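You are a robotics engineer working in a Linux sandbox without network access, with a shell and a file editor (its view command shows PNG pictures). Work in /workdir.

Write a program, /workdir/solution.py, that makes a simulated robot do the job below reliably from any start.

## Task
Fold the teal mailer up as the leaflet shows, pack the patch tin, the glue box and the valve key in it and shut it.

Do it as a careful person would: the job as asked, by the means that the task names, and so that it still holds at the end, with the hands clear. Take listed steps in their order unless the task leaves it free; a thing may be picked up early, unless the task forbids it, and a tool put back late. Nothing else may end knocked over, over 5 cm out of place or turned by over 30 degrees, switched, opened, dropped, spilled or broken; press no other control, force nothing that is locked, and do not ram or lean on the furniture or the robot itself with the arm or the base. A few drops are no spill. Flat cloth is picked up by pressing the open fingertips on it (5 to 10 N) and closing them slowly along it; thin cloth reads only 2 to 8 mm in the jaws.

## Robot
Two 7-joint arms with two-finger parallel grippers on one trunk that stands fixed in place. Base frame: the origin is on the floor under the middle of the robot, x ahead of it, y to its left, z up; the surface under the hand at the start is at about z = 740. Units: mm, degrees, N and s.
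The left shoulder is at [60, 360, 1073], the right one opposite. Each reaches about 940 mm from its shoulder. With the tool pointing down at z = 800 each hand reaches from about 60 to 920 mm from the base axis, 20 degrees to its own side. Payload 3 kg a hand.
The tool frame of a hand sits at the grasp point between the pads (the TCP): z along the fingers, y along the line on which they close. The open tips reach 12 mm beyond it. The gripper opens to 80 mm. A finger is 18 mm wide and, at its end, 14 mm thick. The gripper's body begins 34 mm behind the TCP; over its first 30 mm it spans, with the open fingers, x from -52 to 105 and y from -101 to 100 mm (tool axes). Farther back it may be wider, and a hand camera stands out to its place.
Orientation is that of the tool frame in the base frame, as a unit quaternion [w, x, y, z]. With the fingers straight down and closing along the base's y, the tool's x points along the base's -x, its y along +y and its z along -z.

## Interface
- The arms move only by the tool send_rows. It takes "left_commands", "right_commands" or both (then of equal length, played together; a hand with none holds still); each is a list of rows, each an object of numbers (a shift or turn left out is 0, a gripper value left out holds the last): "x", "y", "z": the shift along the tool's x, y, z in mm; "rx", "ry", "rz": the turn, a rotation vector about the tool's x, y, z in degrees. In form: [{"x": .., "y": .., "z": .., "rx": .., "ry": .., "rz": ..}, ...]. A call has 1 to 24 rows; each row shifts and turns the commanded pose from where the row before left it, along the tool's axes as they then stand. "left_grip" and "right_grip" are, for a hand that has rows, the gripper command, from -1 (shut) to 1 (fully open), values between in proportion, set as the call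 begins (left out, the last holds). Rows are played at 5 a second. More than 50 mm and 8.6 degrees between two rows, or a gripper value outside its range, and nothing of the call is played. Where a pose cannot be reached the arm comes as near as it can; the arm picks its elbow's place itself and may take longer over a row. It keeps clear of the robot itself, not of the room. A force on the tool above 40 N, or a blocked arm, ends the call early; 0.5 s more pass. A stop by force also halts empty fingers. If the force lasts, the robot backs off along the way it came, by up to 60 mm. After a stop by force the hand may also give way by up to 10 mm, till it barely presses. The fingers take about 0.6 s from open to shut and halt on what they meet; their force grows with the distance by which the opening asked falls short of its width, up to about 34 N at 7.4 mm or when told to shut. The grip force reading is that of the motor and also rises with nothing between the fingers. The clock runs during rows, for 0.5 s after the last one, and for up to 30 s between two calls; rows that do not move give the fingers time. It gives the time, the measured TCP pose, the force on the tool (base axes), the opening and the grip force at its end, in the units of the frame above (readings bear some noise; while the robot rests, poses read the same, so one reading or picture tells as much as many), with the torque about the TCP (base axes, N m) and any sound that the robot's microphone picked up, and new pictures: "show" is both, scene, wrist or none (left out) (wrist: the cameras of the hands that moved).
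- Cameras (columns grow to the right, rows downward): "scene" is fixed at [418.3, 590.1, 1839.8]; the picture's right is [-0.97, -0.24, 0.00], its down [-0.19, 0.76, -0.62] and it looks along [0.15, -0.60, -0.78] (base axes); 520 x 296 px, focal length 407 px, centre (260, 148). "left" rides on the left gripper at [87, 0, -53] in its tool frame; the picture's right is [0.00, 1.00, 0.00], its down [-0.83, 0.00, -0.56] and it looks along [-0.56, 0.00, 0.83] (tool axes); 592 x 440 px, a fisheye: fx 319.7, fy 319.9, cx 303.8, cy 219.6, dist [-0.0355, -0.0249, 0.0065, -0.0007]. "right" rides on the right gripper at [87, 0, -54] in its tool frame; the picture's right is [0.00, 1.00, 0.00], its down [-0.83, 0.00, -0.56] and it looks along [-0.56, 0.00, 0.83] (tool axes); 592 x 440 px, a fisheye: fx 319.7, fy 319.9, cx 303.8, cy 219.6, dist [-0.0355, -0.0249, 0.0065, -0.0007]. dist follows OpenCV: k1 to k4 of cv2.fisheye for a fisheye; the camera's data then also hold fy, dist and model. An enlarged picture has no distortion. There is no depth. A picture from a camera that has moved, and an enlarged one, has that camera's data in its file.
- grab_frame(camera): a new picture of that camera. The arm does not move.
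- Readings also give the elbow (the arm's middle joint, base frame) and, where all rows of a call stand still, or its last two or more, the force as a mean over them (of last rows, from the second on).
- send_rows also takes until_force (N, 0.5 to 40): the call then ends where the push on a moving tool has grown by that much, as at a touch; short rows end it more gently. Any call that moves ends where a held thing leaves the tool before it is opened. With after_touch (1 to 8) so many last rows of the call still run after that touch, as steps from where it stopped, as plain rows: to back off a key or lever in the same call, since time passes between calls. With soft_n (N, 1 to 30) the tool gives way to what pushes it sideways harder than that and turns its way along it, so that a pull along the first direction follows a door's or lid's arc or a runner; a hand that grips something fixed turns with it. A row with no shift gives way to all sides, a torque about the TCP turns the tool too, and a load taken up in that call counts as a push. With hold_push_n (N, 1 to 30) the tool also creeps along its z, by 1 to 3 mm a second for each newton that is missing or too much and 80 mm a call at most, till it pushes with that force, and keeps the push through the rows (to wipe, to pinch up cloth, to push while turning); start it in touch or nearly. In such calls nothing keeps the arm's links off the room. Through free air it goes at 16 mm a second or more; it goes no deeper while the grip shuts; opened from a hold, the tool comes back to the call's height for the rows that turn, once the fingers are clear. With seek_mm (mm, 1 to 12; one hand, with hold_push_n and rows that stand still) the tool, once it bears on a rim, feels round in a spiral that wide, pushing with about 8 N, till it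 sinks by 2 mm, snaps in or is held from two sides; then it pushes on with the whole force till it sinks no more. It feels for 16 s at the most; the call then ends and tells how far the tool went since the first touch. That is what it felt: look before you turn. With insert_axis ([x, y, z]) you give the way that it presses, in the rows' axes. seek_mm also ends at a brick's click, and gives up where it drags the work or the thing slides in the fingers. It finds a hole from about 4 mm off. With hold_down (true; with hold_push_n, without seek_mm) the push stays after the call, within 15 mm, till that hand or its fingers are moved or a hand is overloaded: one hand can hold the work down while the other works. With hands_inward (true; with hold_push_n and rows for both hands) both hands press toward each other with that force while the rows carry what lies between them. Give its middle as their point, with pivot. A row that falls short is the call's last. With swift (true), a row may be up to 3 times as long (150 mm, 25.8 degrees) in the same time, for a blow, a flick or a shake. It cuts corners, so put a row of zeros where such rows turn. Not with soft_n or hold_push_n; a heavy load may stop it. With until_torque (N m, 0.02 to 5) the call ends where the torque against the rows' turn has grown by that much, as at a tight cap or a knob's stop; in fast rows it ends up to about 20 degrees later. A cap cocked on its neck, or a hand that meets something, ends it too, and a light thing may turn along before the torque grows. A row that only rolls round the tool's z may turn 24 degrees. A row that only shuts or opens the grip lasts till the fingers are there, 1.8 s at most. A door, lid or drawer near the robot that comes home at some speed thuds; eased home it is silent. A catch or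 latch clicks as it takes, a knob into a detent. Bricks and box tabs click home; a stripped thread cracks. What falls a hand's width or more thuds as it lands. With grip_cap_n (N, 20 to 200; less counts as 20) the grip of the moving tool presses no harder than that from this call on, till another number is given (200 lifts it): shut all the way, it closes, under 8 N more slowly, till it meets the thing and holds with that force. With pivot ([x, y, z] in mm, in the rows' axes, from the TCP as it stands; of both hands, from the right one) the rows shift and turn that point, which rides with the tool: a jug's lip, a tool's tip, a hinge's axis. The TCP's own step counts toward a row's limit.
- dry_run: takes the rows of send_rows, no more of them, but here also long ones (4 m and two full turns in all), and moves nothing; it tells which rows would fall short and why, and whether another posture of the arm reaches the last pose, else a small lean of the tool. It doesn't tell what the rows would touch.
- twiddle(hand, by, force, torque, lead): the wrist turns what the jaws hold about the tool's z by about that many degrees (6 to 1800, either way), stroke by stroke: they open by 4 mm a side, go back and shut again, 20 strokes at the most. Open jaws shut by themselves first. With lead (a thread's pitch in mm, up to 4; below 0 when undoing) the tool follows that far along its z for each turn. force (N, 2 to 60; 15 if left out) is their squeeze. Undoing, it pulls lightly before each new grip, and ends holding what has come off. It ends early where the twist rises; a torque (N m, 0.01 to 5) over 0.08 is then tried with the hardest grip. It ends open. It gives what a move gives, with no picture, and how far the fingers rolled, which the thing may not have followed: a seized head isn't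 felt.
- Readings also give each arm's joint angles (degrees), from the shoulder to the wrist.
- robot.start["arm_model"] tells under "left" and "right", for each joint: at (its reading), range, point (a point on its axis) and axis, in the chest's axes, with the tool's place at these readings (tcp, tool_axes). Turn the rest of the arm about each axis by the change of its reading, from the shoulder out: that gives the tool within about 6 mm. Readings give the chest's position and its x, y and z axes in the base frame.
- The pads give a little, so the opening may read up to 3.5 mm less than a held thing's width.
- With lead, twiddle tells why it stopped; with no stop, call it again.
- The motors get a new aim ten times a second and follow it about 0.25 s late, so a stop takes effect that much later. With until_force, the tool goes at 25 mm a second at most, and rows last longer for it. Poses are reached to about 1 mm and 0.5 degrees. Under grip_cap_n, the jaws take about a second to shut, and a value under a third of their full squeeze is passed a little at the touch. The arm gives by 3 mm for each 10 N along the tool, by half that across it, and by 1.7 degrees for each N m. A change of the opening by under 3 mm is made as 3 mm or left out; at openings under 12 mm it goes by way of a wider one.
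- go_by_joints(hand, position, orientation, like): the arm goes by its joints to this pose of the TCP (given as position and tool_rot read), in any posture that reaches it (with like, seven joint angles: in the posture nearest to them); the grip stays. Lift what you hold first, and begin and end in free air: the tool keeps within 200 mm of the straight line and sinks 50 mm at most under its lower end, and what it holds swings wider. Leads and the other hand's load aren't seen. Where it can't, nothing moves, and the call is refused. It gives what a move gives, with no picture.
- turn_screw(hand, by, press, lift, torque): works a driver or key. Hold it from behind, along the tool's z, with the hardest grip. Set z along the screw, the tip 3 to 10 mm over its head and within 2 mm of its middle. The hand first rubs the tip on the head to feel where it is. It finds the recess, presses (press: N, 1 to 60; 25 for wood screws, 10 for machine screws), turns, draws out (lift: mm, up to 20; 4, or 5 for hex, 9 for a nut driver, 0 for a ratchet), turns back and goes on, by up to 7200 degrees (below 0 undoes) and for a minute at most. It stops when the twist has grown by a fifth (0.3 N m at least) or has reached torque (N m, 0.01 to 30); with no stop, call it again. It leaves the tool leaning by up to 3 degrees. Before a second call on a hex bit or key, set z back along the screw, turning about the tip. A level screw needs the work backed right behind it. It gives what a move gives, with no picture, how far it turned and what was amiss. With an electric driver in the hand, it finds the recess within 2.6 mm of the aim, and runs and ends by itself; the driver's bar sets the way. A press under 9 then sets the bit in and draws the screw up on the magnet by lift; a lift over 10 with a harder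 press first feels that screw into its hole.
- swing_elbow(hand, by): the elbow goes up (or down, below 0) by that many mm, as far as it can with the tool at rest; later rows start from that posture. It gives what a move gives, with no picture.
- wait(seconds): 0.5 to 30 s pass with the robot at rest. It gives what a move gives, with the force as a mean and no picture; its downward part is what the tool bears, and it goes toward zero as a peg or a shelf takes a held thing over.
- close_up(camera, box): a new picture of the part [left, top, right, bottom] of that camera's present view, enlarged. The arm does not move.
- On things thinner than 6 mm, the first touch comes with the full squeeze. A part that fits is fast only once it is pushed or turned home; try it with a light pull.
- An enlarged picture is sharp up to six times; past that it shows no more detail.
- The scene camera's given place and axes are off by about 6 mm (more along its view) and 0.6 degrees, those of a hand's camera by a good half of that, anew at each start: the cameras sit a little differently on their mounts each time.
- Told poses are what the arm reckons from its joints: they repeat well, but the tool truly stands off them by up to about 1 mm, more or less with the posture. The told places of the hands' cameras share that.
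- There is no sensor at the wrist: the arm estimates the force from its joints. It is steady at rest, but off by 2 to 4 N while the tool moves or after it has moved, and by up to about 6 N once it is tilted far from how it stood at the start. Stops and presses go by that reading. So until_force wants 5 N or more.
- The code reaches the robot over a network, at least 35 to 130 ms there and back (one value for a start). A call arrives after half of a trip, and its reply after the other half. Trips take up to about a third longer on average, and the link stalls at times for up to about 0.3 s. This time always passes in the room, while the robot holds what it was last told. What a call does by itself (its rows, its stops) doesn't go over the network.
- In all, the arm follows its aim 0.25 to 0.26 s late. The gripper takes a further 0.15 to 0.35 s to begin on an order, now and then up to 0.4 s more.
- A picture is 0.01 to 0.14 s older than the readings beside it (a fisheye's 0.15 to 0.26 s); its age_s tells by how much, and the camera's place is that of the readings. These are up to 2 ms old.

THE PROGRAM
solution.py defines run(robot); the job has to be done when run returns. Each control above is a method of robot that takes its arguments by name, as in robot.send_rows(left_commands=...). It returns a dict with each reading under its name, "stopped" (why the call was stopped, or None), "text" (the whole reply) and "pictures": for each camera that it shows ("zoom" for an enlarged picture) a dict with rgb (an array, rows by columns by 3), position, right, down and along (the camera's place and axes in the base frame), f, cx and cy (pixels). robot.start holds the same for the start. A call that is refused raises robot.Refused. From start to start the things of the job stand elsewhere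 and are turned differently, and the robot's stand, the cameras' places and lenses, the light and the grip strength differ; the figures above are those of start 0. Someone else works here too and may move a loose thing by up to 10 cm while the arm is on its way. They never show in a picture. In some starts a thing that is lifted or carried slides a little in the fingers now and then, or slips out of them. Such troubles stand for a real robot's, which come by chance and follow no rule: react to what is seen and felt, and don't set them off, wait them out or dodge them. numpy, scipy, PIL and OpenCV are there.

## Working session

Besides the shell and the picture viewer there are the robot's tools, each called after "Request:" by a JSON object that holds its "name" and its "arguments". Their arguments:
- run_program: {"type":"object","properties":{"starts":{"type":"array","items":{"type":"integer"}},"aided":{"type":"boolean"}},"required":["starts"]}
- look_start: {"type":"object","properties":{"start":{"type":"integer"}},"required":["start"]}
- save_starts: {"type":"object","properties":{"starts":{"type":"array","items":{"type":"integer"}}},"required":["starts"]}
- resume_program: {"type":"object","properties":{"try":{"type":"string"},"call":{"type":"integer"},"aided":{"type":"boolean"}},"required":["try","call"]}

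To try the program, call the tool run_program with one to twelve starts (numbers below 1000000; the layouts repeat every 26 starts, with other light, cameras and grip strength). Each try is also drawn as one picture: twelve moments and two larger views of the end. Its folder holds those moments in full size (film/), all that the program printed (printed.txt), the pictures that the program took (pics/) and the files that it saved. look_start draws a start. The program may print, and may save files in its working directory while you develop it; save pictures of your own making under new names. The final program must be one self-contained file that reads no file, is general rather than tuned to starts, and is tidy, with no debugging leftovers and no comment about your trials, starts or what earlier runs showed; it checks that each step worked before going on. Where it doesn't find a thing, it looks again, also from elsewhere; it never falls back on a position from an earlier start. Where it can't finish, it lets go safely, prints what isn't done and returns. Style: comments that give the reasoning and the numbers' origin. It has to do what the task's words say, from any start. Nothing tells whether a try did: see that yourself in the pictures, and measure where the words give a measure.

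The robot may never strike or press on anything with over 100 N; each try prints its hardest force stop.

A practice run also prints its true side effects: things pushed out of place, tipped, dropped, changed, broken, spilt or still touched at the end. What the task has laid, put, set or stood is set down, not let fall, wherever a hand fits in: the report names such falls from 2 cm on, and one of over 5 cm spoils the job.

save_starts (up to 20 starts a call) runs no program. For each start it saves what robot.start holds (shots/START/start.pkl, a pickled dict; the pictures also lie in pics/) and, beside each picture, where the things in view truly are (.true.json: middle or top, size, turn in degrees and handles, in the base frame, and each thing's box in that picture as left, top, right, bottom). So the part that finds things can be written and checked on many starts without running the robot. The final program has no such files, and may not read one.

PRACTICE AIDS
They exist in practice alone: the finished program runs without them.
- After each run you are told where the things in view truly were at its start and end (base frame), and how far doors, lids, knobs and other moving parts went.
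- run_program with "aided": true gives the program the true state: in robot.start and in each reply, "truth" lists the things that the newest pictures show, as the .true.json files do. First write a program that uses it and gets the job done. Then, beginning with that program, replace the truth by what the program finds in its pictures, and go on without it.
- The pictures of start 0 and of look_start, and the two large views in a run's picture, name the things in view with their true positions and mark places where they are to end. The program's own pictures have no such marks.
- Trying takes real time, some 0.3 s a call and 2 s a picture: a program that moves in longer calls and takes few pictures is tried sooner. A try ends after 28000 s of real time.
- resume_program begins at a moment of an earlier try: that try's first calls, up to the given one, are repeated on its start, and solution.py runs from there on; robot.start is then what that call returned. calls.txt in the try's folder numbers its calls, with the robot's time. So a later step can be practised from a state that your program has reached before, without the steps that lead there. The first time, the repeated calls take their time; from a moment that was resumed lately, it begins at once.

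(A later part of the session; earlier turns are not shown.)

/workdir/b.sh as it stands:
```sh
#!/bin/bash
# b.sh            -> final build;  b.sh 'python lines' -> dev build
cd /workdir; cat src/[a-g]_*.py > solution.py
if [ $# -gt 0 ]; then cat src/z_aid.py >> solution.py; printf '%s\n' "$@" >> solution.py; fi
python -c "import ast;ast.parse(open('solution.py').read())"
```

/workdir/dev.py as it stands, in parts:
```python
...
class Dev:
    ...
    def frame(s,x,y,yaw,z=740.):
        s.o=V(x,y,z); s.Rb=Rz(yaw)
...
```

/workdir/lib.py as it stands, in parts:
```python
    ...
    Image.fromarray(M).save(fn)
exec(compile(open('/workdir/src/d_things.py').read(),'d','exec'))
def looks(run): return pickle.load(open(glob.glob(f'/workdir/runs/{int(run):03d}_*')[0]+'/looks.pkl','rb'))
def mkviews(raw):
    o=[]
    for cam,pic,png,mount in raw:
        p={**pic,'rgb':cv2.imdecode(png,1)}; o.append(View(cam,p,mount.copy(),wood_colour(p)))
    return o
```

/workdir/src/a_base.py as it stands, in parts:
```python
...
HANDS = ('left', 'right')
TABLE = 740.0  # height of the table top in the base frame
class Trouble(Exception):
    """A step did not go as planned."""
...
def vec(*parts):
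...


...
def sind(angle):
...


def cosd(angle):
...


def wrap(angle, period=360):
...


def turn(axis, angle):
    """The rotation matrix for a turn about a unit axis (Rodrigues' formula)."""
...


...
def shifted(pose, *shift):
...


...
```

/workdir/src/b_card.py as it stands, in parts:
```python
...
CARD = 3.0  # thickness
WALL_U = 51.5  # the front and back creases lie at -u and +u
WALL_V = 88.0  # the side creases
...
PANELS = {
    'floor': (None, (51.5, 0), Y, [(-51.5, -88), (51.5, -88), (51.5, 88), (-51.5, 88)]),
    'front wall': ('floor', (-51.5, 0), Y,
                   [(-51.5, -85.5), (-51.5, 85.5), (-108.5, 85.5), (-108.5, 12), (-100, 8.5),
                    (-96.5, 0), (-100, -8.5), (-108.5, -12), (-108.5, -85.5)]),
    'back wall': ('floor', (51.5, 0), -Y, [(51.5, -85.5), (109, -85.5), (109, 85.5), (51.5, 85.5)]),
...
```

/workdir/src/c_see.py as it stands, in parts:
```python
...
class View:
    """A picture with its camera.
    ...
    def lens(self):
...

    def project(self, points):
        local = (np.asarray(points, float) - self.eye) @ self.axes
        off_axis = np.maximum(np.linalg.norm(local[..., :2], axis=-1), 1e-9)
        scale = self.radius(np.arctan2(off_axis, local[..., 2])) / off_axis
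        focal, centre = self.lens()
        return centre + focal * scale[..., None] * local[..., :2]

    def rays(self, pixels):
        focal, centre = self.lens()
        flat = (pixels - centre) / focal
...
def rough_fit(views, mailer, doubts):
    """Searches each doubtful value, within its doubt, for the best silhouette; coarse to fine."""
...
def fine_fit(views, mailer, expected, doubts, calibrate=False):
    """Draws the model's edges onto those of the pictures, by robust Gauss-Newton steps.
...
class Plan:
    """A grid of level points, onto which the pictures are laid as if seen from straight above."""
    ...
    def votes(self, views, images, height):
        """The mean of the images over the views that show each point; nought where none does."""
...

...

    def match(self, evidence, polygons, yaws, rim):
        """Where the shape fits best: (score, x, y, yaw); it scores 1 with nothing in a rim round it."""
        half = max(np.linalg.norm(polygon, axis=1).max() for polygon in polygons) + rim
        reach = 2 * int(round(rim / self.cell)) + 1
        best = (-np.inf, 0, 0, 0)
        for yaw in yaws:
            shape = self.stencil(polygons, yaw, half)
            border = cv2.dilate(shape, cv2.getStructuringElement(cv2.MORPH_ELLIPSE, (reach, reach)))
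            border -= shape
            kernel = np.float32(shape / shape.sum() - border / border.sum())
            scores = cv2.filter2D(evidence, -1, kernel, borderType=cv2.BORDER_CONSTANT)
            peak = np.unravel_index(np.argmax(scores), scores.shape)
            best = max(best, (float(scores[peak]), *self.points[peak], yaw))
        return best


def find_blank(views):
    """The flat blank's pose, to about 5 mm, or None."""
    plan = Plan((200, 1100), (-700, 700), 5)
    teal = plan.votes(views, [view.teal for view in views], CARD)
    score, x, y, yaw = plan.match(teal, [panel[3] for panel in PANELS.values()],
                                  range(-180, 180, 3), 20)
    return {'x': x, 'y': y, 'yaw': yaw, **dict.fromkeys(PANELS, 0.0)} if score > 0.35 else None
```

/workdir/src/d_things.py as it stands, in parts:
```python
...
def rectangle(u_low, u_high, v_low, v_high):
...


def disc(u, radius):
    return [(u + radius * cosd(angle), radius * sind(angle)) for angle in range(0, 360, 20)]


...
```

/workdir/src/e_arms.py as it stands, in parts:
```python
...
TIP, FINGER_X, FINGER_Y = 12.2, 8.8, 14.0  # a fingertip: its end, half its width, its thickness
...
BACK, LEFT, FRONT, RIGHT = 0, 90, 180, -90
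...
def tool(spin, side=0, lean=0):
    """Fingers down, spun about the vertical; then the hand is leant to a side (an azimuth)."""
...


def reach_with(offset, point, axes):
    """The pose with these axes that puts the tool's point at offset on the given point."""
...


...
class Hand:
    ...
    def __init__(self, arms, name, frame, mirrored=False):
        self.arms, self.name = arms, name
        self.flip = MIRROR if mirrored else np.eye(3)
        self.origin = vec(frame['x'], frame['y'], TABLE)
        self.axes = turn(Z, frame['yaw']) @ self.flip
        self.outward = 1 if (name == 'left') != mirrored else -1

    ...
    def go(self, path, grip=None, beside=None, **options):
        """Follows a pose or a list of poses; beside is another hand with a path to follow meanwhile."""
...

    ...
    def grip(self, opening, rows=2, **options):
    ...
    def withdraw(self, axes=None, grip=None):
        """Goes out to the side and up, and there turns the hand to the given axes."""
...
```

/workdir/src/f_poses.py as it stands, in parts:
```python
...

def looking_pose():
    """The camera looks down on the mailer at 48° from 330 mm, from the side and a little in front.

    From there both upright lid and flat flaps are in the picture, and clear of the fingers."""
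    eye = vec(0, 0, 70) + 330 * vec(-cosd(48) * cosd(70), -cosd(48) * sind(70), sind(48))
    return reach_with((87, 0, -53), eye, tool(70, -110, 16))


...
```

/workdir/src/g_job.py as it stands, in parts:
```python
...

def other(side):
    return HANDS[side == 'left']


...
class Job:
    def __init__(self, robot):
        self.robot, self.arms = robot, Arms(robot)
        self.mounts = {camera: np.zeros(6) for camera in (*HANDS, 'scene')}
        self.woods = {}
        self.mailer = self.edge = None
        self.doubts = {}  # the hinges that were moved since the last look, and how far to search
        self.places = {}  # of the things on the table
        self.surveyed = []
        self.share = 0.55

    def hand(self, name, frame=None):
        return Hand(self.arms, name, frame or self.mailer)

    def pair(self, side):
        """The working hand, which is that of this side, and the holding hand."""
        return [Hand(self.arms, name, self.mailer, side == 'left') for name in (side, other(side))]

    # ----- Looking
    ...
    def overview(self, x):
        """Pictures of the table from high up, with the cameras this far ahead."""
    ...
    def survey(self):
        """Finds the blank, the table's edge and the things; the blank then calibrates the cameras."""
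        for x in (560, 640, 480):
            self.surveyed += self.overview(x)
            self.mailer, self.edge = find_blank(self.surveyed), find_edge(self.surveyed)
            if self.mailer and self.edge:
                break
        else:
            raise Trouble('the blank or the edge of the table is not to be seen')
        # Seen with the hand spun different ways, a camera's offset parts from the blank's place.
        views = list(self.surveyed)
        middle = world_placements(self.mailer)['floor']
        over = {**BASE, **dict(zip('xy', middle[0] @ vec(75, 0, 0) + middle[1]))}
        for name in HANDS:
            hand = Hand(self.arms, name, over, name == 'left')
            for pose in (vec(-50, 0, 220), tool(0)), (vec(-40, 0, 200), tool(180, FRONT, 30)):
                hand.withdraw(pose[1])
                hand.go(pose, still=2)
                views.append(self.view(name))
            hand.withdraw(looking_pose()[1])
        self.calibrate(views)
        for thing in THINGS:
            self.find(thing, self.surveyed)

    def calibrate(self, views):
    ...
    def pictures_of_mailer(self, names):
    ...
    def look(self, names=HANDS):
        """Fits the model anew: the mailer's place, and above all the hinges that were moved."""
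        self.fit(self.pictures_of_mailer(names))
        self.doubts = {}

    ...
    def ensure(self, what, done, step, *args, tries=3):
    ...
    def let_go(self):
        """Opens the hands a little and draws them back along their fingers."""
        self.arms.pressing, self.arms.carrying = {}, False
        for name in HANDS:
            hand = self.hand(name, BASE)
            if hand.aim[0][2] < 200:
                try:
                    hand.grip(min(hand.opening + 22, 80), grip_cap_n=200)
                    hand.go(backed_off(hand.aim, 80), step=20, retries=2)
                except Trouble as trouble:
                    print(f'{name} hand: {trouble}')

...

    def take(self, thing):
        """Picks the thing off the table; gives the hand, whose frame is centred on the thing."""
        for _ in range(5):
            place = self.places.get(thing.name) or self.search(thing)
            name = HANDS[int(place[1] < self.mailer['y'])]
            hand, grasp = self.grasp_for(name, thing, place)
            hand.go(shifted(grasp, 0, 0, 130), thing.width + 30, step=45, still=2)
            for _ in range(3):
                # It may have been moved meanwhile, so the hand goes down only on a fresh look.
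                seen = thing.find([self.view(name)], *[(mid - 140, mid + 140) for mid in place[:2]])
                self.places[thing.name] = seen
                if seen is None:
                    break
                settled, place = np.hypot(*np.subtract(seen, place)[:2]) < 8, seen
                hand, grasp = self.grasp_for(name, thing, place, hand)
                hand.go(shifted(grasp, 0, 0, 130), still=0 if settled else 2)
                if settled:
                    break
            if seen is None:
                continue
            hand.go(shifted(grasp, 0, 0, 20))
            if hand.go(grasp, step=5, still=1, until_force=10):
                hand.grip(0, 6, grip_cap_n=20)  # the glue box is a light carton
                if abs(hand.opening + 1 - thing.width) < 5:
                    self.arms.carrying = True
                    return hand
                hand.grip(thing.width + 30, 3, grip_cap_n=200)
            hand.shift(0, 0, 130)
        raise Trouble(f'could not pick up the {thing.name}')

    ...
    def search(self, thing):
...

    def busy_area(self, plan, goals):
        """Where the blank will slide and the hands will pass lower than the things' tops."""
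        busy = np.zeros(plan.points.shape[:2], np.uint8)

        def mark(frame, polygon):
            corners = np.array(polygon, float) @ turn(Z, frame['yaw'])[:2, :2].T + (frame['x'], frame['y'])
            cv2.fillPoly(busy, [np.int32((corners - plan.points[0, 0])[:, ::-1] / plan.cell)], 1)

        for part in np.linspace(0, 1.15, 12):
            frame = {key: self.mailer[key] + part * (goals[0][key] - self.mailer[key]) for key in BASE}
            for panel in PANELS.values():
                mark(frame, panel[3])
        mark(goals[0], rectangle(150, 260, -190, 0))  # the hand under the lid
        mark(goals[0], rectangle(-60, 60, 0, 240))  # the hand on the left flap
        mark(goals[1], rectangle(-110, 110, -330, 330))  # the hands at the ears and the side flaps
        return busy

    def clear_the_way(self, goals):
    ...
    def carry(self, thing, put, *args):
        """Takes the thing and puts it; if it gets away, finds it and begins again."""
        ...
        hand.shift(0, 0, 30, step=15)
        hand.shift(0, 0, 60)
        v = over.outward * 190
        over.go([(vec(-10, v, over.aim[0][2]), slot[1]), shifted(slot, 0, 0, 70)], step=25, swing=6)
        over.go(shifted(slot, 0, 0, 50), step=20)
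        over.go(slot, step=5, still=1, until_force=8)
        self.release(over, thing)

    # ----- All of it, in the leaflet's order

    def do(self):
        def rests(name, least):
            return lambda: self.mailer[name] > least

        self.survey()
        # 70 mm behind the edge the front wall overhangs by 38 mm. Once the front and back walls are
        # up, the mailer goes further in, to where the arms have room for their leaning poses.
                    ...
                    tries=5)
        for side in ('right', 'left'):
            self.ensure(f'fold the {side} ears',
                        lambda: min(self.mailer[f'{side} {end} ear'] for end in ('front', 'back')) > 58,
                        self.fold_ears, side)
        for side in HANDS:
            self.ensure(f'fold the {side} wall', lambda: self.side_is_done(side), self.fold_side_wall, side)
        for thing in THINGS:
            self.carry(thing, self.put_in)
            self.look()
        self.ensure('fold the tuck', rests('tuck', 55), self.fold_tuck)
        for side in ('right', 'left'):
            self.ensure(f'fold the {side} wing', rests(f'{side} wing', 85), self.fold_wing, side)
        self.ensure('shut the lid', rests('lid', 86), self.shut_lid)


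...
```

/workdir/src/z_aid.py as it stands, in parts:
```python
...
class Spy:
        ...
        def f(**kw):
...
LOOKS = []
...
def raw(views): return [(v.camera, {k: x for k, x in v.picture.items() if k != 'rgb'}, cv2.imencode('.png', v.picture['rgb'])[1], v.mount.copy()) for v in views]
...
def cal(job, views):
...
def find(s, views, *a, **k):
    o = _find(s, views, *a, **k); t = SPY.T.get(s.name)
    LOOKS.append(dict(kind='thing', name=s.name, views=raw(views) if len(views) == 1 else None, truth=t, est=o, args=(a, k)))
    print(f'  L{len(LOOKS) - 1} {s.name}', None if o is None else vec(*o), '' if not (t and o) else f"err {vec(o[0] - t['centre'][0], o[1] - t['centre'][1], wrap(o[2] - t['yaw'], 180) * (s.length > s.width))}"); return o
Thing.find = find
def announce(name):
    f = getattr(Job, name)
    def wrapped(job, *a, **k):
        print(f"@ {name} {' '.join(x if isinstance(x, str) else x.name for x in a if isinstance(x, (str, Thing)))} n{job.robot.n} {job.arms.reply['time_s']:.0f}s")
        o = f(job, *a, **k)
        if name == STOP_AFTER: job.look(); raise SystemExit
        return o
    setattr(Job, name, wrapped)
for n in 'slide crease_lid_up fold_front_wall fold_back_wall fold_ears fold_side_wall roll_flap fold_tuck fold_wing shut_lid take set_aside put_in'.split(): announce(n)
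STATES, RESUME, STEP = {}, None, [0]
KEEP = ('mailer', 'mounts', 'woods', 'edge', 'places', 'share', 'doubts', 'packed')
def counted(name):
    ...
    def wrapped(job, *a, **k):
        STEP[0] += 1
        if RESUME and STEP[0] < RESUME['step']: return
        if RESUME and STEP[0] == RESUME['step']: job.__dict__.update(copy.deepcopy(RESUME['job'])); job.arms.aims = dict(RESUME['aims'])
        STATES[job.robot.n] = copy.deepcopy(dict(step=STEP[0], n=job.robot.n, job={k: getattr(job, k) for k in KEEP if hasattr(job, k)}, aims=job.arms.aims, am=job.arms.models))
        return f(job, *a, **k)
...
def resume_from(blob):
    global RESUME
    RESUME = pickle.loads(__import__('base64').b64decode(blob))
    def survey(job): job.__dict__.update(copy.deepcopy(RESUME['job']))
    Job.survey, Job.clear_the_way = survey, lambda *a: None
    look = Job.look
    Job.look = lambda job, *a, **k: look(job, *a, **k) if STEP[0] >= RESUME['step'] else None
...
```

View /workdir/pics/m.png

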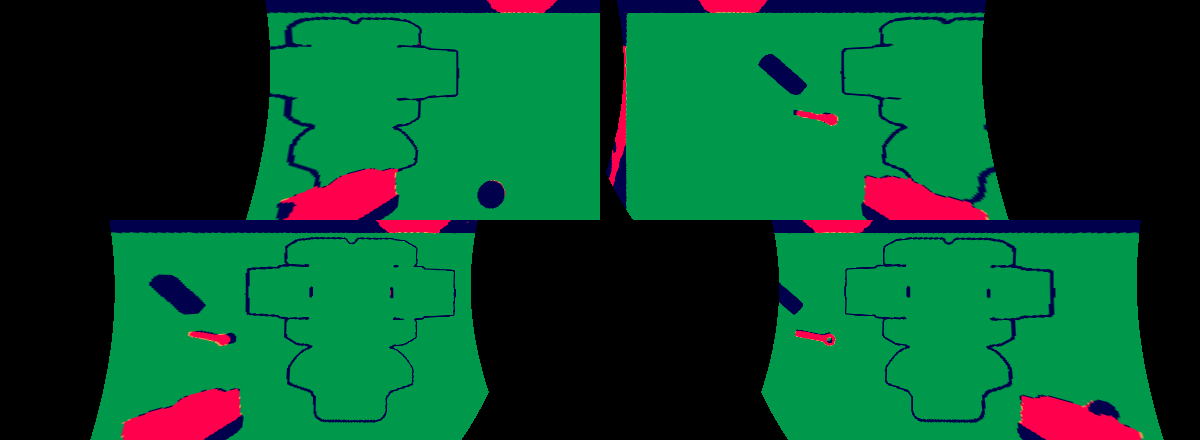

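```bash
cd /workdir && python - <<'E'
import re
def sub(fn,a,b,c=1):
    s=open(fn).read(); assert s.count(a)>=1,(fn,a); open(fn,'w').write(s.replace(a,b) if c==0 else s.replace(a,b,c))
sub('src/c_see.py','''        focal, centre = self.lens()
        return inside & (np.linalg.norm((pixels - centre) / focal, axis=-1) < 0.88) \\
            & (row < centre[1] + 0.5 * focal[1])
''','''        focal, centre = self.lens()
        right, down = np.moveaxis((pixels - centre) / focal, -1, 0)
        # The open fingers stand in the lower corners, and the hand's body lies along the bottom.
        return inside & (np.hypot(right, down) < 0.88) & (down < np.where(abs(right) < 0.27, 0.5, 0.2))
''')
sub('src/c_see.py','''    def match(self, evidence, polygons, yaws, rim):
        """Where the shape fits best: (score, x, y, yaw); it scores 1 with nothing in a rim round it."""
''','''    def match(self, figure, ground, polygons, yaws, rim):
        """Where the shape fits best: (score, x, y, yaw). All figure, in a rim all ground, scores 1."""
''')
sub('src/c_see.py','''            kernel = np.float32(shape / shape.sum() - border / border.sum())
            scores = cv2.filter2D(evidence, -1, kernel, borderType=cv2.BORDER_CONSTANT)
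''','''            inner, outer = (cv2.filter2D(image, -1, np.float32(part / part.sum()),
                                         borderType=cv2.BORDER_CONSTANT)
                            for image, part in ((figure, shape), (ground, border)))
            scores = inner * outer
''')
sub('src/c_see.py','''plan.match(teal, [panel[3] for panel in PANELS.values()],''','''plan.match(teal, 1 - teal, [panel[3] for panel in PANELS.values()],''')
s=open('src/d_things.py').read()
i=s.index('def disc(')
s=s[:i]+'''def ring(u, radius, corners):
    return [(u + radius * sind(angle), radius * cosd(angle)) for angle in range(0, 360, 360 // corners)]


class Thing:
    """One of the three things to pack: convex parts, seen from above, 16 mm high."""

    def __init__(self, name, parts, levels, length, width, slot):
        self.name, self.parts, self.length = name, parts, length
        self.levels = levels  # the heights between which it shows its colour
        self.width = width  # where the fingers take it
        self.slot = slot  # its v in the mailer

    def colour(self, view):
        red, green, blue = np.moveaxis(cv2.GaussianBlur(view.colour, (0, 0), 0.7), -1, 0)
        if self.name == 'patch tin':  # a blue lid
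            return (blue > 1.55 * green) & (red < 0.85 * green) & (red > 0.45 * green) & (blue > 0.4)
        if self.name == 'glue box':  # yellow all round
            return (blue < 0.72 * green) & (red < 1.2 * green) & (red > 0.8 * green) & (green > 0.2)
        # Dark grey; its sides take the hue of the table, but are darker than any shadow on it.
        return ~view.teal & (red < 1.2 * green) & (green < np.where(blue > 1.12 * green, 0.62, 0.3))

    def find(self, views, xs, ys, lift=0.0):
        """Its (x, y, yaw) within these bounds, lying so high over the table, or None."""
        plan, level = Plan(xs, ys, 2), np.mean(self.levels) + lift
        figure = plan.votes(views, [self.colour(view) for view in views], level)
        ground = plan.votes(views, [view.wood | view.teal for view in views], level)
        yaws = range(0, 360, 10) if self.length > self.width else [0]
        score, *place = plan.match(figure, ground, self.parts, yaws, 25)
        return self.refine(views, place, lift) if score > 0.35 else None

    def silhouette(self, view, place, lift):
        mask = np.zeros(view.lit.shape, np.uint8)
        for part in self.parts:
            corners = [(u, v, TABLE + lift + z) for u, v in part for z in self.levels]
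            pixels = view.project(corners @ turn(Z, place[2]).T + (*place[:2], 0))
            cv2.fillConvexPoly(mask, cv2.convexHull(np.int32(pixels * 16)), 1, shift=4)
        return mask

    def refine(self, views, place, lift):
        """Shifts and turns the solid until its silhouette lies in the middle of its colour."""
        weights = [cv2.GaussianBlur(np.float32(1.0 * self.colour(view) - (view.wood | view.teal)),
                                    (0, 0), 1.5) for view in views]

        def merit(trial):
            return sum(np.sum(weight, where=self.silhouette(view, trial, lift) > 0)
                       for view, weight in zip(views, weights))

        place = vec(*place)
        for step in (2, 1, 0.5):
            for way in turn(Z, place[2]).T[:3 if self.length > self.width else 2]:
                place = max((place + step * k * way for k in (0, 1, -1, 2, -2, 3, -3)), key=merit)
        return tuple(place)


# They lie side by side, the long ones along u. The slots leave the fingers, 24 mm thick at the
# walls' top, clear of the side walls, and leave room for the lid's wings.
THINGS = (
    Thing('glue box', [rectangle(-45, 45, -12, 12)], (0, 16), 90, 24, 37),
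    Thing('valve key', [rectangle(-41, 18, -6, 6), ring(28, 14, 6)], (0, 16), 82, 12, -44),
    Thing('patch tin', [ring(0, 23, 18)], (16,), 50, 50, -6),
)


'''
open('src/d_things.py','w').write(s)
E
cat > t11.py <<'E'
exec(open('/workdir/lib.py').read())
import sys
for r in sys.argv[1:]:
    L=looks(r); cal=[l for l in L if l['kind']=='cal']
    if cal:
        V=mkviews(cal[0]['views'])[:4]; e=cal[0]['edge'][0]
        for t in THINGS:
            t0=time.time(); o=t.find(V,(e-20,e+420),(-650,550)); T=cal[0]['T'].get(t.name)
            print(r,t.name,o and vec(*o),o and T and vec(o[0]-T['centre'][0],o[1]-T['centre'][1],wrap(o[2]-T['yaw'],180)),round(time.time()-t0,1))
    for i,l in enumerate(L):
        if l['kind']=='thing' and l['views']:
            t=[x for x in THINGS if x.name==l['name']][0]; o=t.find(mkviews(l['views']),*l['args'][0],**l['args'][1]); T=l['truth']
            print('  ',i,t.name,o and vec(*o),o and T and vec(o[0]-T['centre'][0],o[1]-T['centre'][1],wrap(o[2]-T['yaw'],180)))
E
python t11.py 60
```

```text
60 glue box [ 575.75 -289.18  228.  ] [ 0.75  0.82 -1.  ] 0.5
60 valve key [ 659.83 -220.98   78.  ] [-0.17  1.02 -1.  ] 0.5
60 patch tin [809.5 336.    0. ] [ -0.5  -2.  -35. ] 0.2
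   4 glue box [ 575.65 -288.22  229.  ] [0.65 1.78 0.  ]
```

```bash
cd /workdir && cat > ed.py <<'E'
def sub(fn,a,b):
    fn='/workdir/src/'+[f for f in __import__('os').listdir('/workdir/src') if f[0]==fn][0]; s=open(fn).read(); assert s.count(a)==1,(fn,s.count(a),a); open(fn,'w').write(s.replace(a,b))
def block(fn,a,z,b):
    """replace from a up to (not including) z"""
    fn='/workdir/src/'+[f for f in __import__('os').listdir('/workdir/src') if f[0]==fn][0]; s=open(fn).read(); assert s.count(a)==1,(fn,s.count(a),a); i=s.index(a); j=s.index(z,i+1) if z else len(s); open(fn,'w').write(s[:i]+b+s[j:])
E
python - <<'E'
from ed import *
block('g','''        self.mailer = self.edge = None''','''    def hand(''','''        self.mailer = self.edge = None
        self.last_seen = None  # the mailer at the last look, and the pictures of that look
        self.pictures = []
        self.doubts = {}  # the hinges that were moved since the last look, and how far to search
        self.places = {}  # of the things on the table
        self.surveyed = []
        self.working = 'right'
        self.share = 0.55

''')
sub('g','''which is that of this side, and the holding hand."""
''','''which is that of this side, and the holding hand."""
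        self.working = side
''')
sub('g','''        self.calibrate(views)
''','''        self.calibrate(views)
        self.last_seen = self.mailer
''')
block('g','''        self.fit(self.pictures_of_mailer(names))''','''    def find(self''','''        self.pictures = self.pictures_of_mailer(names)
        self.fit(self.pictures)
        self.last_seen, self.doubts = self.mailer, {}

    def fit(self, views):
        """Starts from what is expected; if that fits badly, from the last look, then further afield."""
        near = {'x': 24, 'y': 24, 'yaw': 12, **self.doubts}
        far = {'x': 110, 'y': 110, 'yaw': 40, 'floor': 14, 'back wall': 30, 'front wall': 30,
               **{key: 2 * doubt for key, doubt in self.doubts.items()}}
        fits = []
        for guess, doubts in (self.mailer, near), (self.last_seen, near), (self.mailer, far):
            rough = rough_fit(views, guess, doubts)
            # Hinges that no step touched still creep and sag by a degree or two.
            fits.append(fine_fit(views, rough, guess,
                                 {**dict.fromkeys(PANELS, 1.5), 'floor': 0.3, **doubts}))
            if fits[-1][1] > 0.85:
                break
        self.mailer, found = max(fits, key=lambda fit: fit[1])
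        return found

''')
sub('g','''        """Opens the hands a little and draws them back along their fingers."""
        self.arms.pressing, self.arms.carrying = {}, False
        for name in HANDS:
''','''        """Opens the hands a little and draws them back along their fingers, the holding one last."""
        self.arms.pressing, self.arms.carrying = {}, False
        for name in (self.working, other(self.working)):
''')
block('g','''    def take(self, thing):''','''    def busy_area''','''    def place_of(self, thing):
        for x in (560, 640, 480):
            if not self.places.get(thing.name):
                self.surveyed = self.overview(x)
                self.find(thing, self.surveyed)
        if not self.places[thing.name]:
            raise Trouble(f'the {thing.name} is not to be seen')
        return self.places[thing.name]

    def over(self, name, thing, place, yaw):
        """The hand, in a frame on the thing whose u runs along it and as near to yaw as may be."""
        yaw += wrap(place[2] - yaw, 180) * (thing.length > thing.width)
        return self.hand(name, {'x': place[0], 'y': place[1], 'yaw': yaw}), yaw

    def take(self, thing):
        """Picks the thing off the table; gives the hand, and the thing's yaw in the hand's frame."""
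        place = self.place_of(thing)
        name = self.working = HANDS[int(place[1] < self.mailer['y'])]
        # The wrist turns further with its camera towards the arm's own side.
        hand, yaw = self.over(name, thing, place, 30 if name == 'right' else -30)
        self.hand(name).withdraw(turn(Z, yaw - self.mailer['yaw']) @ GRASP[1])
        for _ in range(4):
            # It may be moved while the arm is on its way, so the hand goes down only on a fresh look.
            hand.go(shifted(GRASP, 0, 0, 130), 80, step=45, still=2)
            self.places[thing.name] = None
            before, place = place, thing.find([self.view(name)], *around(place, 150))
            if place is None:
                raise Trouble('it is no longer where it was')
            hand, yaw = self.over(name, thing, place, yaw)
            if np.hypot(*np.subtract(place, before)[:2]) < 8:
                break
        hand.go([shifted(GRASP, 0, 0, 90), shifted(GRASP, 0, 0, 20)], thing.width + 26, step=25)
        if not hand.go(GRASP, step=5, still=1, until_force=10):
            raise Trouble('the fingers met something on the way down')
        hand.grip(0, 6, grip_cap_n=20)  # the glue box is a light carton
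        if abs(hand.opening + 1 - thing.width) > 5:
            raise Trouble(f'the fingers closed to {hand.opening} mm')
        self.arms.carrying = True
        return hand, place[2] - yaw

    def release(self, hand):
        self.arms.carrying = False
        hand.grip(hand.opening + 10, 3, grip_cap_n=200)
        hand.shift(0, 0, 30, step=10)
        hand.shift(0, 0, 100)

''')
sub('g','''        mark(goals[1], rectangle(-110, 110, -330, 330))  # the hands at the ears and the side flaps
''','''        mark(goals[1], rectangle(-110, 110, -330, 330))  # the hands at the ears and the side flaps
        mark(goals[1], ring(50, 190, 18))  # a hand that took a thing from here would brush the lid
''')
block('g','''        for thing in THINGS:
            place = self.places.get(thing.name) or self.search(thing)''','''    # ----- All of it''','''
        def distance(place):
            return np.linalg.norm(plan.points - place[:2], axis=-1)

        def is_clear(thing):
            return room.flat[np.argmin(distance(self.place_of(thing)))] > thing.length / 2 + 15

        def set_aside(thing):
            free = (room > thing.length / 2 + 30) & (elbow_room > thing.length / 2 + 25)
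            for neighbour in set(THINGS) - {thing}:
                free &= distance(self.place_of(neighbour)) > 115
            if not free.any():
                raise Trouble('there is no room for it')
            nearest = np.argmin(np.where(free, distance(self.place_of(thing)), np.inf))
            self.move(thing, plan.points.reshape(-1, 2)[nearest])

        for thing in THINGS:
            self.ensure(f'set the {thing.name} aside', lambda: is_clear(thing), set_aside, thing, tries=5)

    def move(self, thing, spot):
        """Carries it just high enough to clear the other things."""
        hand, yaw = self.take(thing)
        shift = (vec(*spot, TABLE) - hand.origin) @ hand.axes
        hand.go([shifted(GRASP, 0, 0, 24), shifted(GRASP, *(shift + 24 * Z))], step=25)
        hand.go(shifted(GRASP, *shift), step=5, still=1, until_force=8)
        self.release(hand)
        self.places[thing.name] = (*spot, yaw + hand.yaw)

    def pack(self, thing):
        hand, yaw = self.take(thing)
        hand.shift(0, 0, 30, step=15)
        hand.shift(0, 0, CARRY_HEIGHT - 30)
        hand = self.hand(hand.name)
        (u, v, z), axes = hand.aim
        wide = hand.outward * max(hand.outward * v, 250)  # the body reaches 101 mm, the wings 124 mm
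        hand.go([(vec(u, wide, z), axes), (vec(-30, hand.outward * 250, z), GRASP[1]),
                 shifted(GRASP, -10, thing.slot, CARRY_HEIGHT)], step=30, swing=6, still=2)
        # It may have slid in the fingers, and the glue box has only 5 mm to spare at each end.
        carried = *(hand.origin + hand.axes @ vec(-10, thing.slot, 0))[:2], hand.yaw + yaw
        seen = thing.refine([self.view(hand.name)], carried, CARRY_HEIGHT)
        slid = np.subtract(seen, carried) @ hand.axes[:, 0]
        slot = shifted(GRASP, -slid, thing.slot, DROP_HEIGHT)
        hand.go(shifted(slot, 0, 0, CARRY_HEIGHT - DROP_HEIGHT - 8), step=10)
        hand.go(slot, step=5, still=1, until_force=8)
        # Against the back wall the things leave the tuck its 3 mm behind the front wall.
        hand.shift(5, 0, 0, step=3, still=1)
        self.release(hand)

    def is_packed(self, thing):
        place = thing.find(self.pictures, *around([self.mailer['x'], self.mailer['y']], 130), CARD)
        if place is None:
            return False
        u, v, _ = (vec(*place[:2], TABLE) - self.hand('left').origin) @ self.hand('left').axes
        return abs(u) < WALL_U and abs(v) < WALL_V

''')
sub('g','''            self.carry(thing, self.put_in)
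            self.look()
''','''            self.ensure(f'pack the {thing.name}', lambda: self.is_packed(thing), self.pack, thing, tries=6)
''')
sub('g','''def other(side):''','''def around(place, reach):
    return [(middle - reach, middle + reach) for middle in place[:2]]


def other(side):''')
sub('e','''        self.origin = vec(frame['x'], frame['y'], TABLE)
        self.axes = turn(Z, frame['yaw']) @ self.flip
''','''        self.origin, self.yaw = vec(frame['x'], frame['y'], TABLE), frame['yaw']
        self.axes = turn(Z, self.yaw) @ self.flip
''')
sub('f','''def looking_pose():''','''# A thing is taken a little before its middle, by a hand that leans to the robot: both keep the
# hand's back off the open lid. The hand's body is longer than the mailer is wide and rests 42 mm over
# the fingertips, so in the mailer they stop 21 mm up, with the thing 12 mm over the floor panel.
GRASP = reach_with((0, 0, TIP), (-4, 0, 6), tool(0, FRONT, 10))
CARRY_HEIGHT, DROP_HEIGHT = 76.0, 15.0


def looking_pose():''')
sub('z','take set_aside put_in','take move pack')
sub('z',"KEEP = ('mailer', 'mounts', 'woods', 'edge', 'places', 'share', 'doubts', 'packed')","KEEP = ('mailer', 'mounts', 'woods', 'edge', 'places', 'share', 'doubts', 'last_seen')")
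sub('z',"    Job.survey, Job.clear_the_way = survey, lambda *a: None\n","    Job.survey, Job.clear_the_way = survey, lambda *a: STEP.__setitem__(0, 3)\n")
sub('z',"job.arms.aims = dict(RESUME['aims'])\n","job.arms.aims = dict(RESUME['aims']); job.pictures = [View(c, {**p, 'rgb': np.zeros((440, 592, 3), np.uint8)}, m, job.woods[c]) for c, p, m in RESUME['cams']]\n")
sub('z',"am=job.arms.models))","am=job.arms.models, cams=[(v.camera, {k: x for k, x in v.picture.items() if k != 'rgb'}, v.mount) for v in job.pictures]))")
sub('z',"Thing.find = find\n","""Thing.find = find
_refine = Thing.refine
def refine(s, views, place, lift):
    o = _refine(s, views, place, lift); t = SPY.T.get(s.name)
    if lift > 20:
        LOOKS.append(dict(kind='held', name=s.name, views=raw(views), truth=t, est=o, args=(place, lift)))
        print(f'  L{len(LOOKS) - 1} held {s.name} slid', np.subtract(o, place), t and (vec(*t['centre']) - (*place[:2], TABLE + 8 + lift), t['tilt']))
    return o
Thing.refine = refine
""")
sub('z',"views=raw(views) if len(views) == 1 else None","views=raw(views) if len(views) <= 2 else None")
E
./b.sh 'USE_TRUTH=True' "STOP_AFTER='fold_back_wall'"
```

```text
(no output)
```

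Request:
{"name": "run_program", "arguments": {"starts": [15,1], "aided": true}}

```text
start 15: the program ran to its end; ended at 405 s after 219 calls; force stops 0; side effects: none; picture: runs/061_start15/film.png
truly, at the start (base frame, mm): teal mailer middle [571.0, 50.0, 742.0], turned -90.0 degrees; patch tin middle [810.0, 338.0, 748.0], turned 35.0 degrees; teal mailer inside top [575.0, 50.0, 743.0], turned -90.0 degrees; glue box middle [575.0, -290.0, 748.0], turned 49.0 degrees; valve key middle [660.0, -222.0, 748.0], turned -101.0 degrees; teal mailer left inner wall middle [573.0, 232.0, 742.0], turned to -0.0 degrees (shut 90.0, open 0.0); teal mailer left wall top middle [573.0, 200.0, 742.0], turned to -0.0 degrees (shut 90.0, open 0.0); teal mailer left outer wall middle [572.0, 168.0, 742.0], turned to 0.0 degrees (shut 90.0, open 0.0); teal mailer left back ear middle [651.0, 157.0, 741.0], turned to 0.0 degrees (shut 90.0, open 0.0); teal mailer right inner wall middle [570.0, -131.0, 742.0], turned to -0.0 degrees (shut 90.0, open 0.0); teal mailer left front ear middle [493.0, 159.0, 742.0], turned to 0.0 degrees (shut 90.0, open 0.0); teal mailer right wall top middle [570.0, -99.0, 742.0], turned to -0.0 degrees (shut 90.0, open 0.0); teal mailer left lid wing middle [732.0, 147.0, 741.0], turned to 0.0 degrees (shut 90.0, open 0.0); teal mailer right outer wall middle [570.0, -67.0, 742.0], turned to 0.0 degrees (shut 90.0, open 0.0); teal mailer right front ear middle [491.0, -56.0, 742.0], turned to 0.0 degrees (shut 90.0, open 0.0); teal mailer right back ear middle [649.0, -58.0, 741.0], turned to -0.0 degrees (shut 90.0, open 0.0)
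truly, at the end (base frame, mm): teal mailer middle [545.0, -1.0, 753.0], turned -87.0 degrees; patch tin middle [810.0, 338.0, 748.0], turned 35.0 degrees; teal mailer inside top [549.0, 0.0, 753.0], turned -87.0 degrees; glue box middle [522.0, -411.0, 748.0], turned 48.0 degrees; valve key middle [733.0, -268.0, 748.0], turned -101.0 degrees; teal mailer left inner wall middle [537.0, 181.0, 753.0], turned to -0.0 degrees (shut 90.0, open 0.0); teal mailer right inner wall middle [554.0, -182.0, 753.0], turned to -0.0 degrees (shut 90.0, open 0.0); teal mailer right front ear middle [493.0, -110.0, 790.0], turned to 0.0 degrees (shut 90.0, open 0.0); teal mailer left front ear middle [483.0, 104.0, 790.0], turned to 0.0 degrees (shut 90.0, open 0.0); teal mailer right wall top middle [552.0, -150.0, 753.0], turned to -0.0 degrees (shut 90.0, open 0.0); teal mailer left wall top middle [539.0, 149.0, 753.0], turned to -0.0 degrees (shut 90.0, open 0.0); teal mailer right outer wall middle [551.0, -118.0, 753.0], turned to 0.5 degrees (shut 90.0, open 0.0); teal mailer left outer wall middle [540.0, 117.0, 753.0], turned to 0.6 degrees (shut 90.0, open 0.0); teal mailer left back ear middle [618.0, 110.0, 742.0], turned to 0.0 degrees (shut 90.0, open 0.0); teal mailer right back ear middle [628.0, -104.0, 742.0], turned to 0.0 degrees (shut 90.0, open 0.0); teal mailer front wall middle [488.0, -3.0, 791.0], turned to 63.8 degrees (shut 90.0, open 0.0)
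truly, parts that move: teal mailer left inner wall turns from 90 (shut) to 0 (open) degrees: -0 at the start, -0 to -0 on the way, -0 at the end; teal mailer left wall top turns from 90 (shut) to 0 (open) degrees: -0 at the start, -0 to -0 on the way, -0 at the end; teal mailer left outer wall turns from 90 (shut) to 0 (open) degrees: 0 at the start, 0 to 2.5 on the way, 0.6 at the end; teal mailer left back ear turns from 90 (shut) to 0 (open) degrees: 0 at the start, 0 to 0 on the way, 0 at the end; teal mailer right inner wall turns from 90 (shut) to 0 (open) degrees: -0 at the start, -0 to -0 on the way, -0 at the end; teal mailer left front ear turns from 90 (shut) to 0 (open) degrees: 0 at the start, 0 to 0 on the way, 0 at the end; teal mailer right wall top turns from 90 (shut) to 0 (open) degrees: -0 at the start, -0 to -0 on the way, -0 at the end; teal mailer left lid wing turns from 90 (shut) to 0 (open) degrees: 0 at the start, 0 to 0 on the way, 0 at the end
1 59s
  L4 glue box [ 575.7 -288.4  229. ] err [0.7 1.6 0. ]
set the glue box aside: the fingers closed to 0.0 mm
  L5 n48 q0.97 (571,50,-0) err [ 0.5 -0.6 -0.2] 
  L6 glue box [ 505.9 -283.5  227.5] err [0.9 1.5 0.5]
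@ move glue box n59 99s
@ take glue box n59 99s
  L7 glue box [ 505.3 -284.1  227.5] err [0.3 0.9 0.5]
  ! 68 move:1512 stopped in row 6 (right hand): changed by as much as was asked; the commanded pose now lies on the row's line, as far along as the tool got
  L8 n79 q0.98 (571,50,-0) err [ 0.5 -0.5 -0.2] 
@ move valve key n79 131s
@ take valve key n79 131s
  L9 valve key [ 659.3 -219.4   79.5] err [-0.7  2.6  0.5]
  L10 n97 q0.98 (571,50,-0) err [ 0.5 -0.6 -0.2] 
  L11 n103 q0.98 (571,50,-0) err [ 0.5 -0.6 -0.2] 
@ slide  n103 163s
  L12 n119 q0.98 (525,11,1) err [ 0.3 -0.7  0. ] 
@ slide  n119 195s
  L13 n134 q0.98 (520,3,0) err [ 0.3 -0.6  0.2] 
@ crease_lid_up  n134 220s
  L14 n156 q0.97 (521,2,0) err [ 0.4 -0.7  0.1] tip=14(+1)
@ fold_front_wall  n156 270s
  ! 165 fold_front_wall:1209 right hand out of reach: row 17 (row 17: the arm would meet the other arm; short by 7.0 mm and 0.0 degrees)
fold the front wall: a pose is out of reach
  ! 167 let_go:1145 right hand out of reach: row 3 (row 3: the arm would meet the other arm; short by 17.0 mm and 0.0 degrees)
right hand: a pose is out of reach
  L15 n177 q0.97 (530,1,1) err [-0.3 -0.7  0. ] F=56(-0) lfe=0(+1) rfe=0(+1)
@ fold_front_wall  n177 316s
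  ! 186 fold_front_wall:1209 right hand out of reach: row 12 (row 12: the arm would meet the other arm; short by 7.0 mm and 0.0 degrees)
fold the front wall: a pose is out of reach
  ! 188 let_go:1145 right hand out of reach: row 3 (row 3: the arm would meet the other arm; short by 17.0 mm and 0.0 degrees)
right hand: a pose is out of reach
  L16 n198 q0.97 (537,-0,2) err [ 0.7 -0.4 -0.1] F=62(-0) lfe=0(+1) rfe=0(+1)
@ fold_front_wall  n198 360s
  ! 207 fold_front_wall:1209 right hand out of reach: row 11 (row 11: the arm would meet the other arm; short by 7.0 mm and 0.0 degrees)
fold the front wall: a pose is out of reach
  ! 209 let_go:1145 right hand out of reach: row 3 (row 3: the arm would meet the other arm; short by 17.0 mm and 0.0 degrees)
right hand: a pose is out of reach
  L17 n219 q0.97 (544,-1,3) err [ 0.4 -0.3 -0.1] F=64(-1) lfe=0(+0) rfe=0(+0)
Not done: could not fold the front wall
END {'patch tin': ([810.0, 338.0, 748.0], 35.0, 0), 'glue box': ([522.0, -411.0, 748.0], 48.0, 0), 'valve key': ([733.0, -268.0, 748.0], -101.0, 0)}

start 1: the program ran to its end; ended at 237 s after 131 calls; force stops 2, the hardest at 40 N; side effects: none; picture: runs/061_start1/film.png
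truly, at the start (base frame, mm): teal mailer middle [470.0, -61.0, 742.0], turned -106.0 degrees; patch tin middle [402.0, 141.0, 748.0], turned 94.0 degrees; teal mailer inside top [474.0, -62.0, 743.0], turned -106.0 degrees; glue box middle [490.0, -323.0, 748.0], turned 66.0 degrees; valve key middle [446.0, -501.0, 748.0], turned -4.0 degrees; teal mailer left lid wing middle [651.0, -11.0, 741.0], turned to 0.0 degrees (shut 90.0, open 0.0); teal mailer left back ear middle [576.0, 20.0, 741.0], turned to 0.0 degrees (shut 90.0, open 0.0); teal mailer left wall top middle [511.0, 83.0, 742.0], turned to -0.0 degrees (shut 90.0, open 0.0); teal mailer left outer wall middle [502.0, 52.0, 742.0], turned to 0.0 degrees (shut 90.0, open 0.0); teal mailer left inner wall middle [520.0, 113.0, 742.0], turned to -0.0 degrees (shut 90.0, open 0.0); teal mailer lid middle [624.0, -105.0, 741.0], turned to 0.0 degrees (shut 90.0, open 0.0); teal mailer back wall middle [548.0, -83.0, 741.0], turned to -0.0 degrees (shut 90.0, open 0.0); teal mailer tuck flap middle [696.0, -125.0, 741.0], turned to 0.0 degrees (shut 90.0, open 0.0); teal mailer left front ear middle [424.0, 64.0, 742.0], turned to 0.0 degrees (shut 90.0, open 0.0); leaflet middle [912.0, -58.0, 873.0], turned -87.0 degrees; teal mailer right lid wing middle [597.0, -199.0, 741.0], turned to 0.0 degrees (shut 90.0, open 0.0)
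truly, at the end (base frame, mm): teal mailer middle [417.0, -6.0, 742.0], turned -94.0 degrees; patch tin middle [403.0, 385.0, 748.0], turned 94.0 degrees; teal mailer inside top [421.0, -7.0, 743.0], turned -94.0 degrees; glue box middle [537.0, -417.0, 748.0], turned 66.0 degrees; valve key middle [446.0, -501.0, 748.0], turned -4.0 degrees; teal mailer left inner wall middle [429.0, 174.0, 742.0], turned to -0.0 degrees (shut 90.0, open 0.0); teal mailer right inner wall middle [405.0, -187.0, 742.0], turned to -0.0 degrees (shut 90.0, open 0.0); teal mailer left wall top middle [427.0, 143.0, 742.0], turned to -0.0 degrees (shut 90.0, open 0.0); teal mailer right wall top middle [407.0, -156.0, 742.0], turned to -0.0 degrees (shut 90.0, open 0.0); teal mailer left outer wall middle [425.0, 111.0, 742.0], turned to 0.0 degrees (shut 90.0, open 0.0); teal mailer right outer wall middle [409.0, -124.0, 742.0], turned to 0.0 degrees (shut 90.0, open 0.0); teal mailer right front ear middle [331.0, -108.0, 742.0], turned to 0.0 degrees (shut 90.0, open 0.0); teal mailer left front ear middle [345.0, 106.0, 742.0], turned to 0.0 degrees (shut 90.0, open 0.0); teal mailer left back ear middle [503.0, 96.0, 742.0], turned to 0.0 degrees (shut 90.0, open 0.0); teal mailer right back ear middle [489.0, -119.0, 742.0], turned to 0.0 degrees (shut 90.0, open 0.0); teal mailer left lid wing middle [583.0, 81.0, 742.0], turned to 0.0 degrees (shut 90.0, open 0.0)
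truly, parts that move: teal mailer left lid wing turns from 90 (shut) to 0 (open) degrees: 0 at the start, 0 to 0 on the way, 0 at the end; teal mailer left back ear turns from 90 (shut) to 0 (open) degrees: 0 at the start, 0 to 0 on the way, 0 at the end; teal mailer left wall top turns from 90 (shut) to 0 (open) degrees: -0 at the start, -0 to -0 on the way, -0 at the end; teal mailer left outer wall turns from 90 (shut) to 0 (open) degrees: 0 at the start, 0 to 0 on the way, 0 at the end; teal mailer left inner wall turns from 90 (shut) to 0 (open) degrees: -0 at the start, -0 to -0 on the way, -0 at the end; teal mailer lid turns from 90 (shut) to 0 (open) degrees: 0 at the start, 0 to 0 on the way, 0 at the end; teal mailer back wall turns from 90 (shut) to 0 (open) degrees: -0 at the start, -0 to -0 on the way, -0 at the end; teal mailer tuck flap turns from 90 (shut) to 0 (open) degrees: 0 at the start, 0 to 0 on the way, 0 at the end
  L0 n31 edge 348,1.0 [-3.4 -3.7  8.5 -0.1  0.4  0.1] [ 2.1 -3.1 -2.  -0.2  0.2 -0.2] (470,-61,-16) err [ 1.2 -0.6  0.3] 
  L1 glue box [ 491.1 -321.2  247. ] err [1.1 1.8 1. ]
  L2 valve key [ 446.6 -499.   175. ] err [ 0.6  2.  -1. ]
  L3 patch tin [403.  139.5   0. ] err [ 1.  -1.5  0. ]
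@ move glue box n31 58s
@ take glue box n31 58s
  L4 glue box [ 491.3 -320.7  246. ] err [1.3 2.3 0. ]
  L5 n50 q0.93 (470,-61,-16) err [ 0.3 -0.4  0.2] 
@ move patch tin n50 88s
@ take patch tin n50 88s
  L6 patch tin [402. 139.   0.] err [ 0. -2.  0.]
  ! 58 move:1512 stopped in row 6 (left hand): changed by as much as was asked; the commanded pose now lies on the row's line, as far along as the tool got
  ! 62 withdraw:776 left hand out of reach: row 3 (row 3: joint 6, 7 at its end (1 is at the shoulder); short by 21.0 mm and 0.0 degrees)
  L7 n68 q0.90 (470,-61,-16) err [ 0.3 -0.   0.2] 
  L8 n74 q0.92 (470,-61,-16) err [ 0.4 -0.3  0.2] 
@ slide  n74 128s
  L9 n90 q0.91 (421,-15,-6) err [-0.  -0.1  0.1] 
@ slide  n90 159s
  ! 95 slide:1171 stopped in row 2 (left hand): passed its limit at 40 N
  ! 96 slide:1171 stopped in row 4 (left hand): passed its limit at 40 N
  L10 n107 q0.92 (417,-6,-4) err [ 0.1 -0.1  0.2] 
@ crease_lid_up  n107 186s
  ! 109 come_to:786 right hand out of reach: row 1 (row 1: the arm would meet the robot's body; short by 21.0 mm and 0.0 degrees)
lift the lid off the table: a pose is out of reach
  L11 n115 q0.93 (417,-6,-4) err [-0.   0.2  0.2] 
@ crease_lid_up  n115 204s
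  ! 117 come_to:786 right hand out of reach: row 1 (row 1: the arm would meet the robot's body; short by 21.0 mm and 0.0 degrees)
lift the lid off the table: a pose is out of reach
  L12 n123 q0.93 (417,-6,-4) err [ 0.1 -0.4  0.2] 
@ crease_lid_up  n123 220s
  ! 125 come_to:786 right hand out of reach: row 1 (row 1: the arm would meet the robot's body; short by 21.0 mm and 0.0 degrees)
lift the lid off the table: a pose is out of reach
  L13 n131 q0.91 (417,-6,-4) err [ 0.  -0.1  0.2] 
Not done: could not lift the lid off the table
END {'patch tin': ([403.0, 385.0, 748.0], 94.0, 0), 'glue box': ([537.0, -417.0, 748.0], 66.0, 0), 'valve key': ([446.0, -501.0, 748.0], -4.0, 0)}
```

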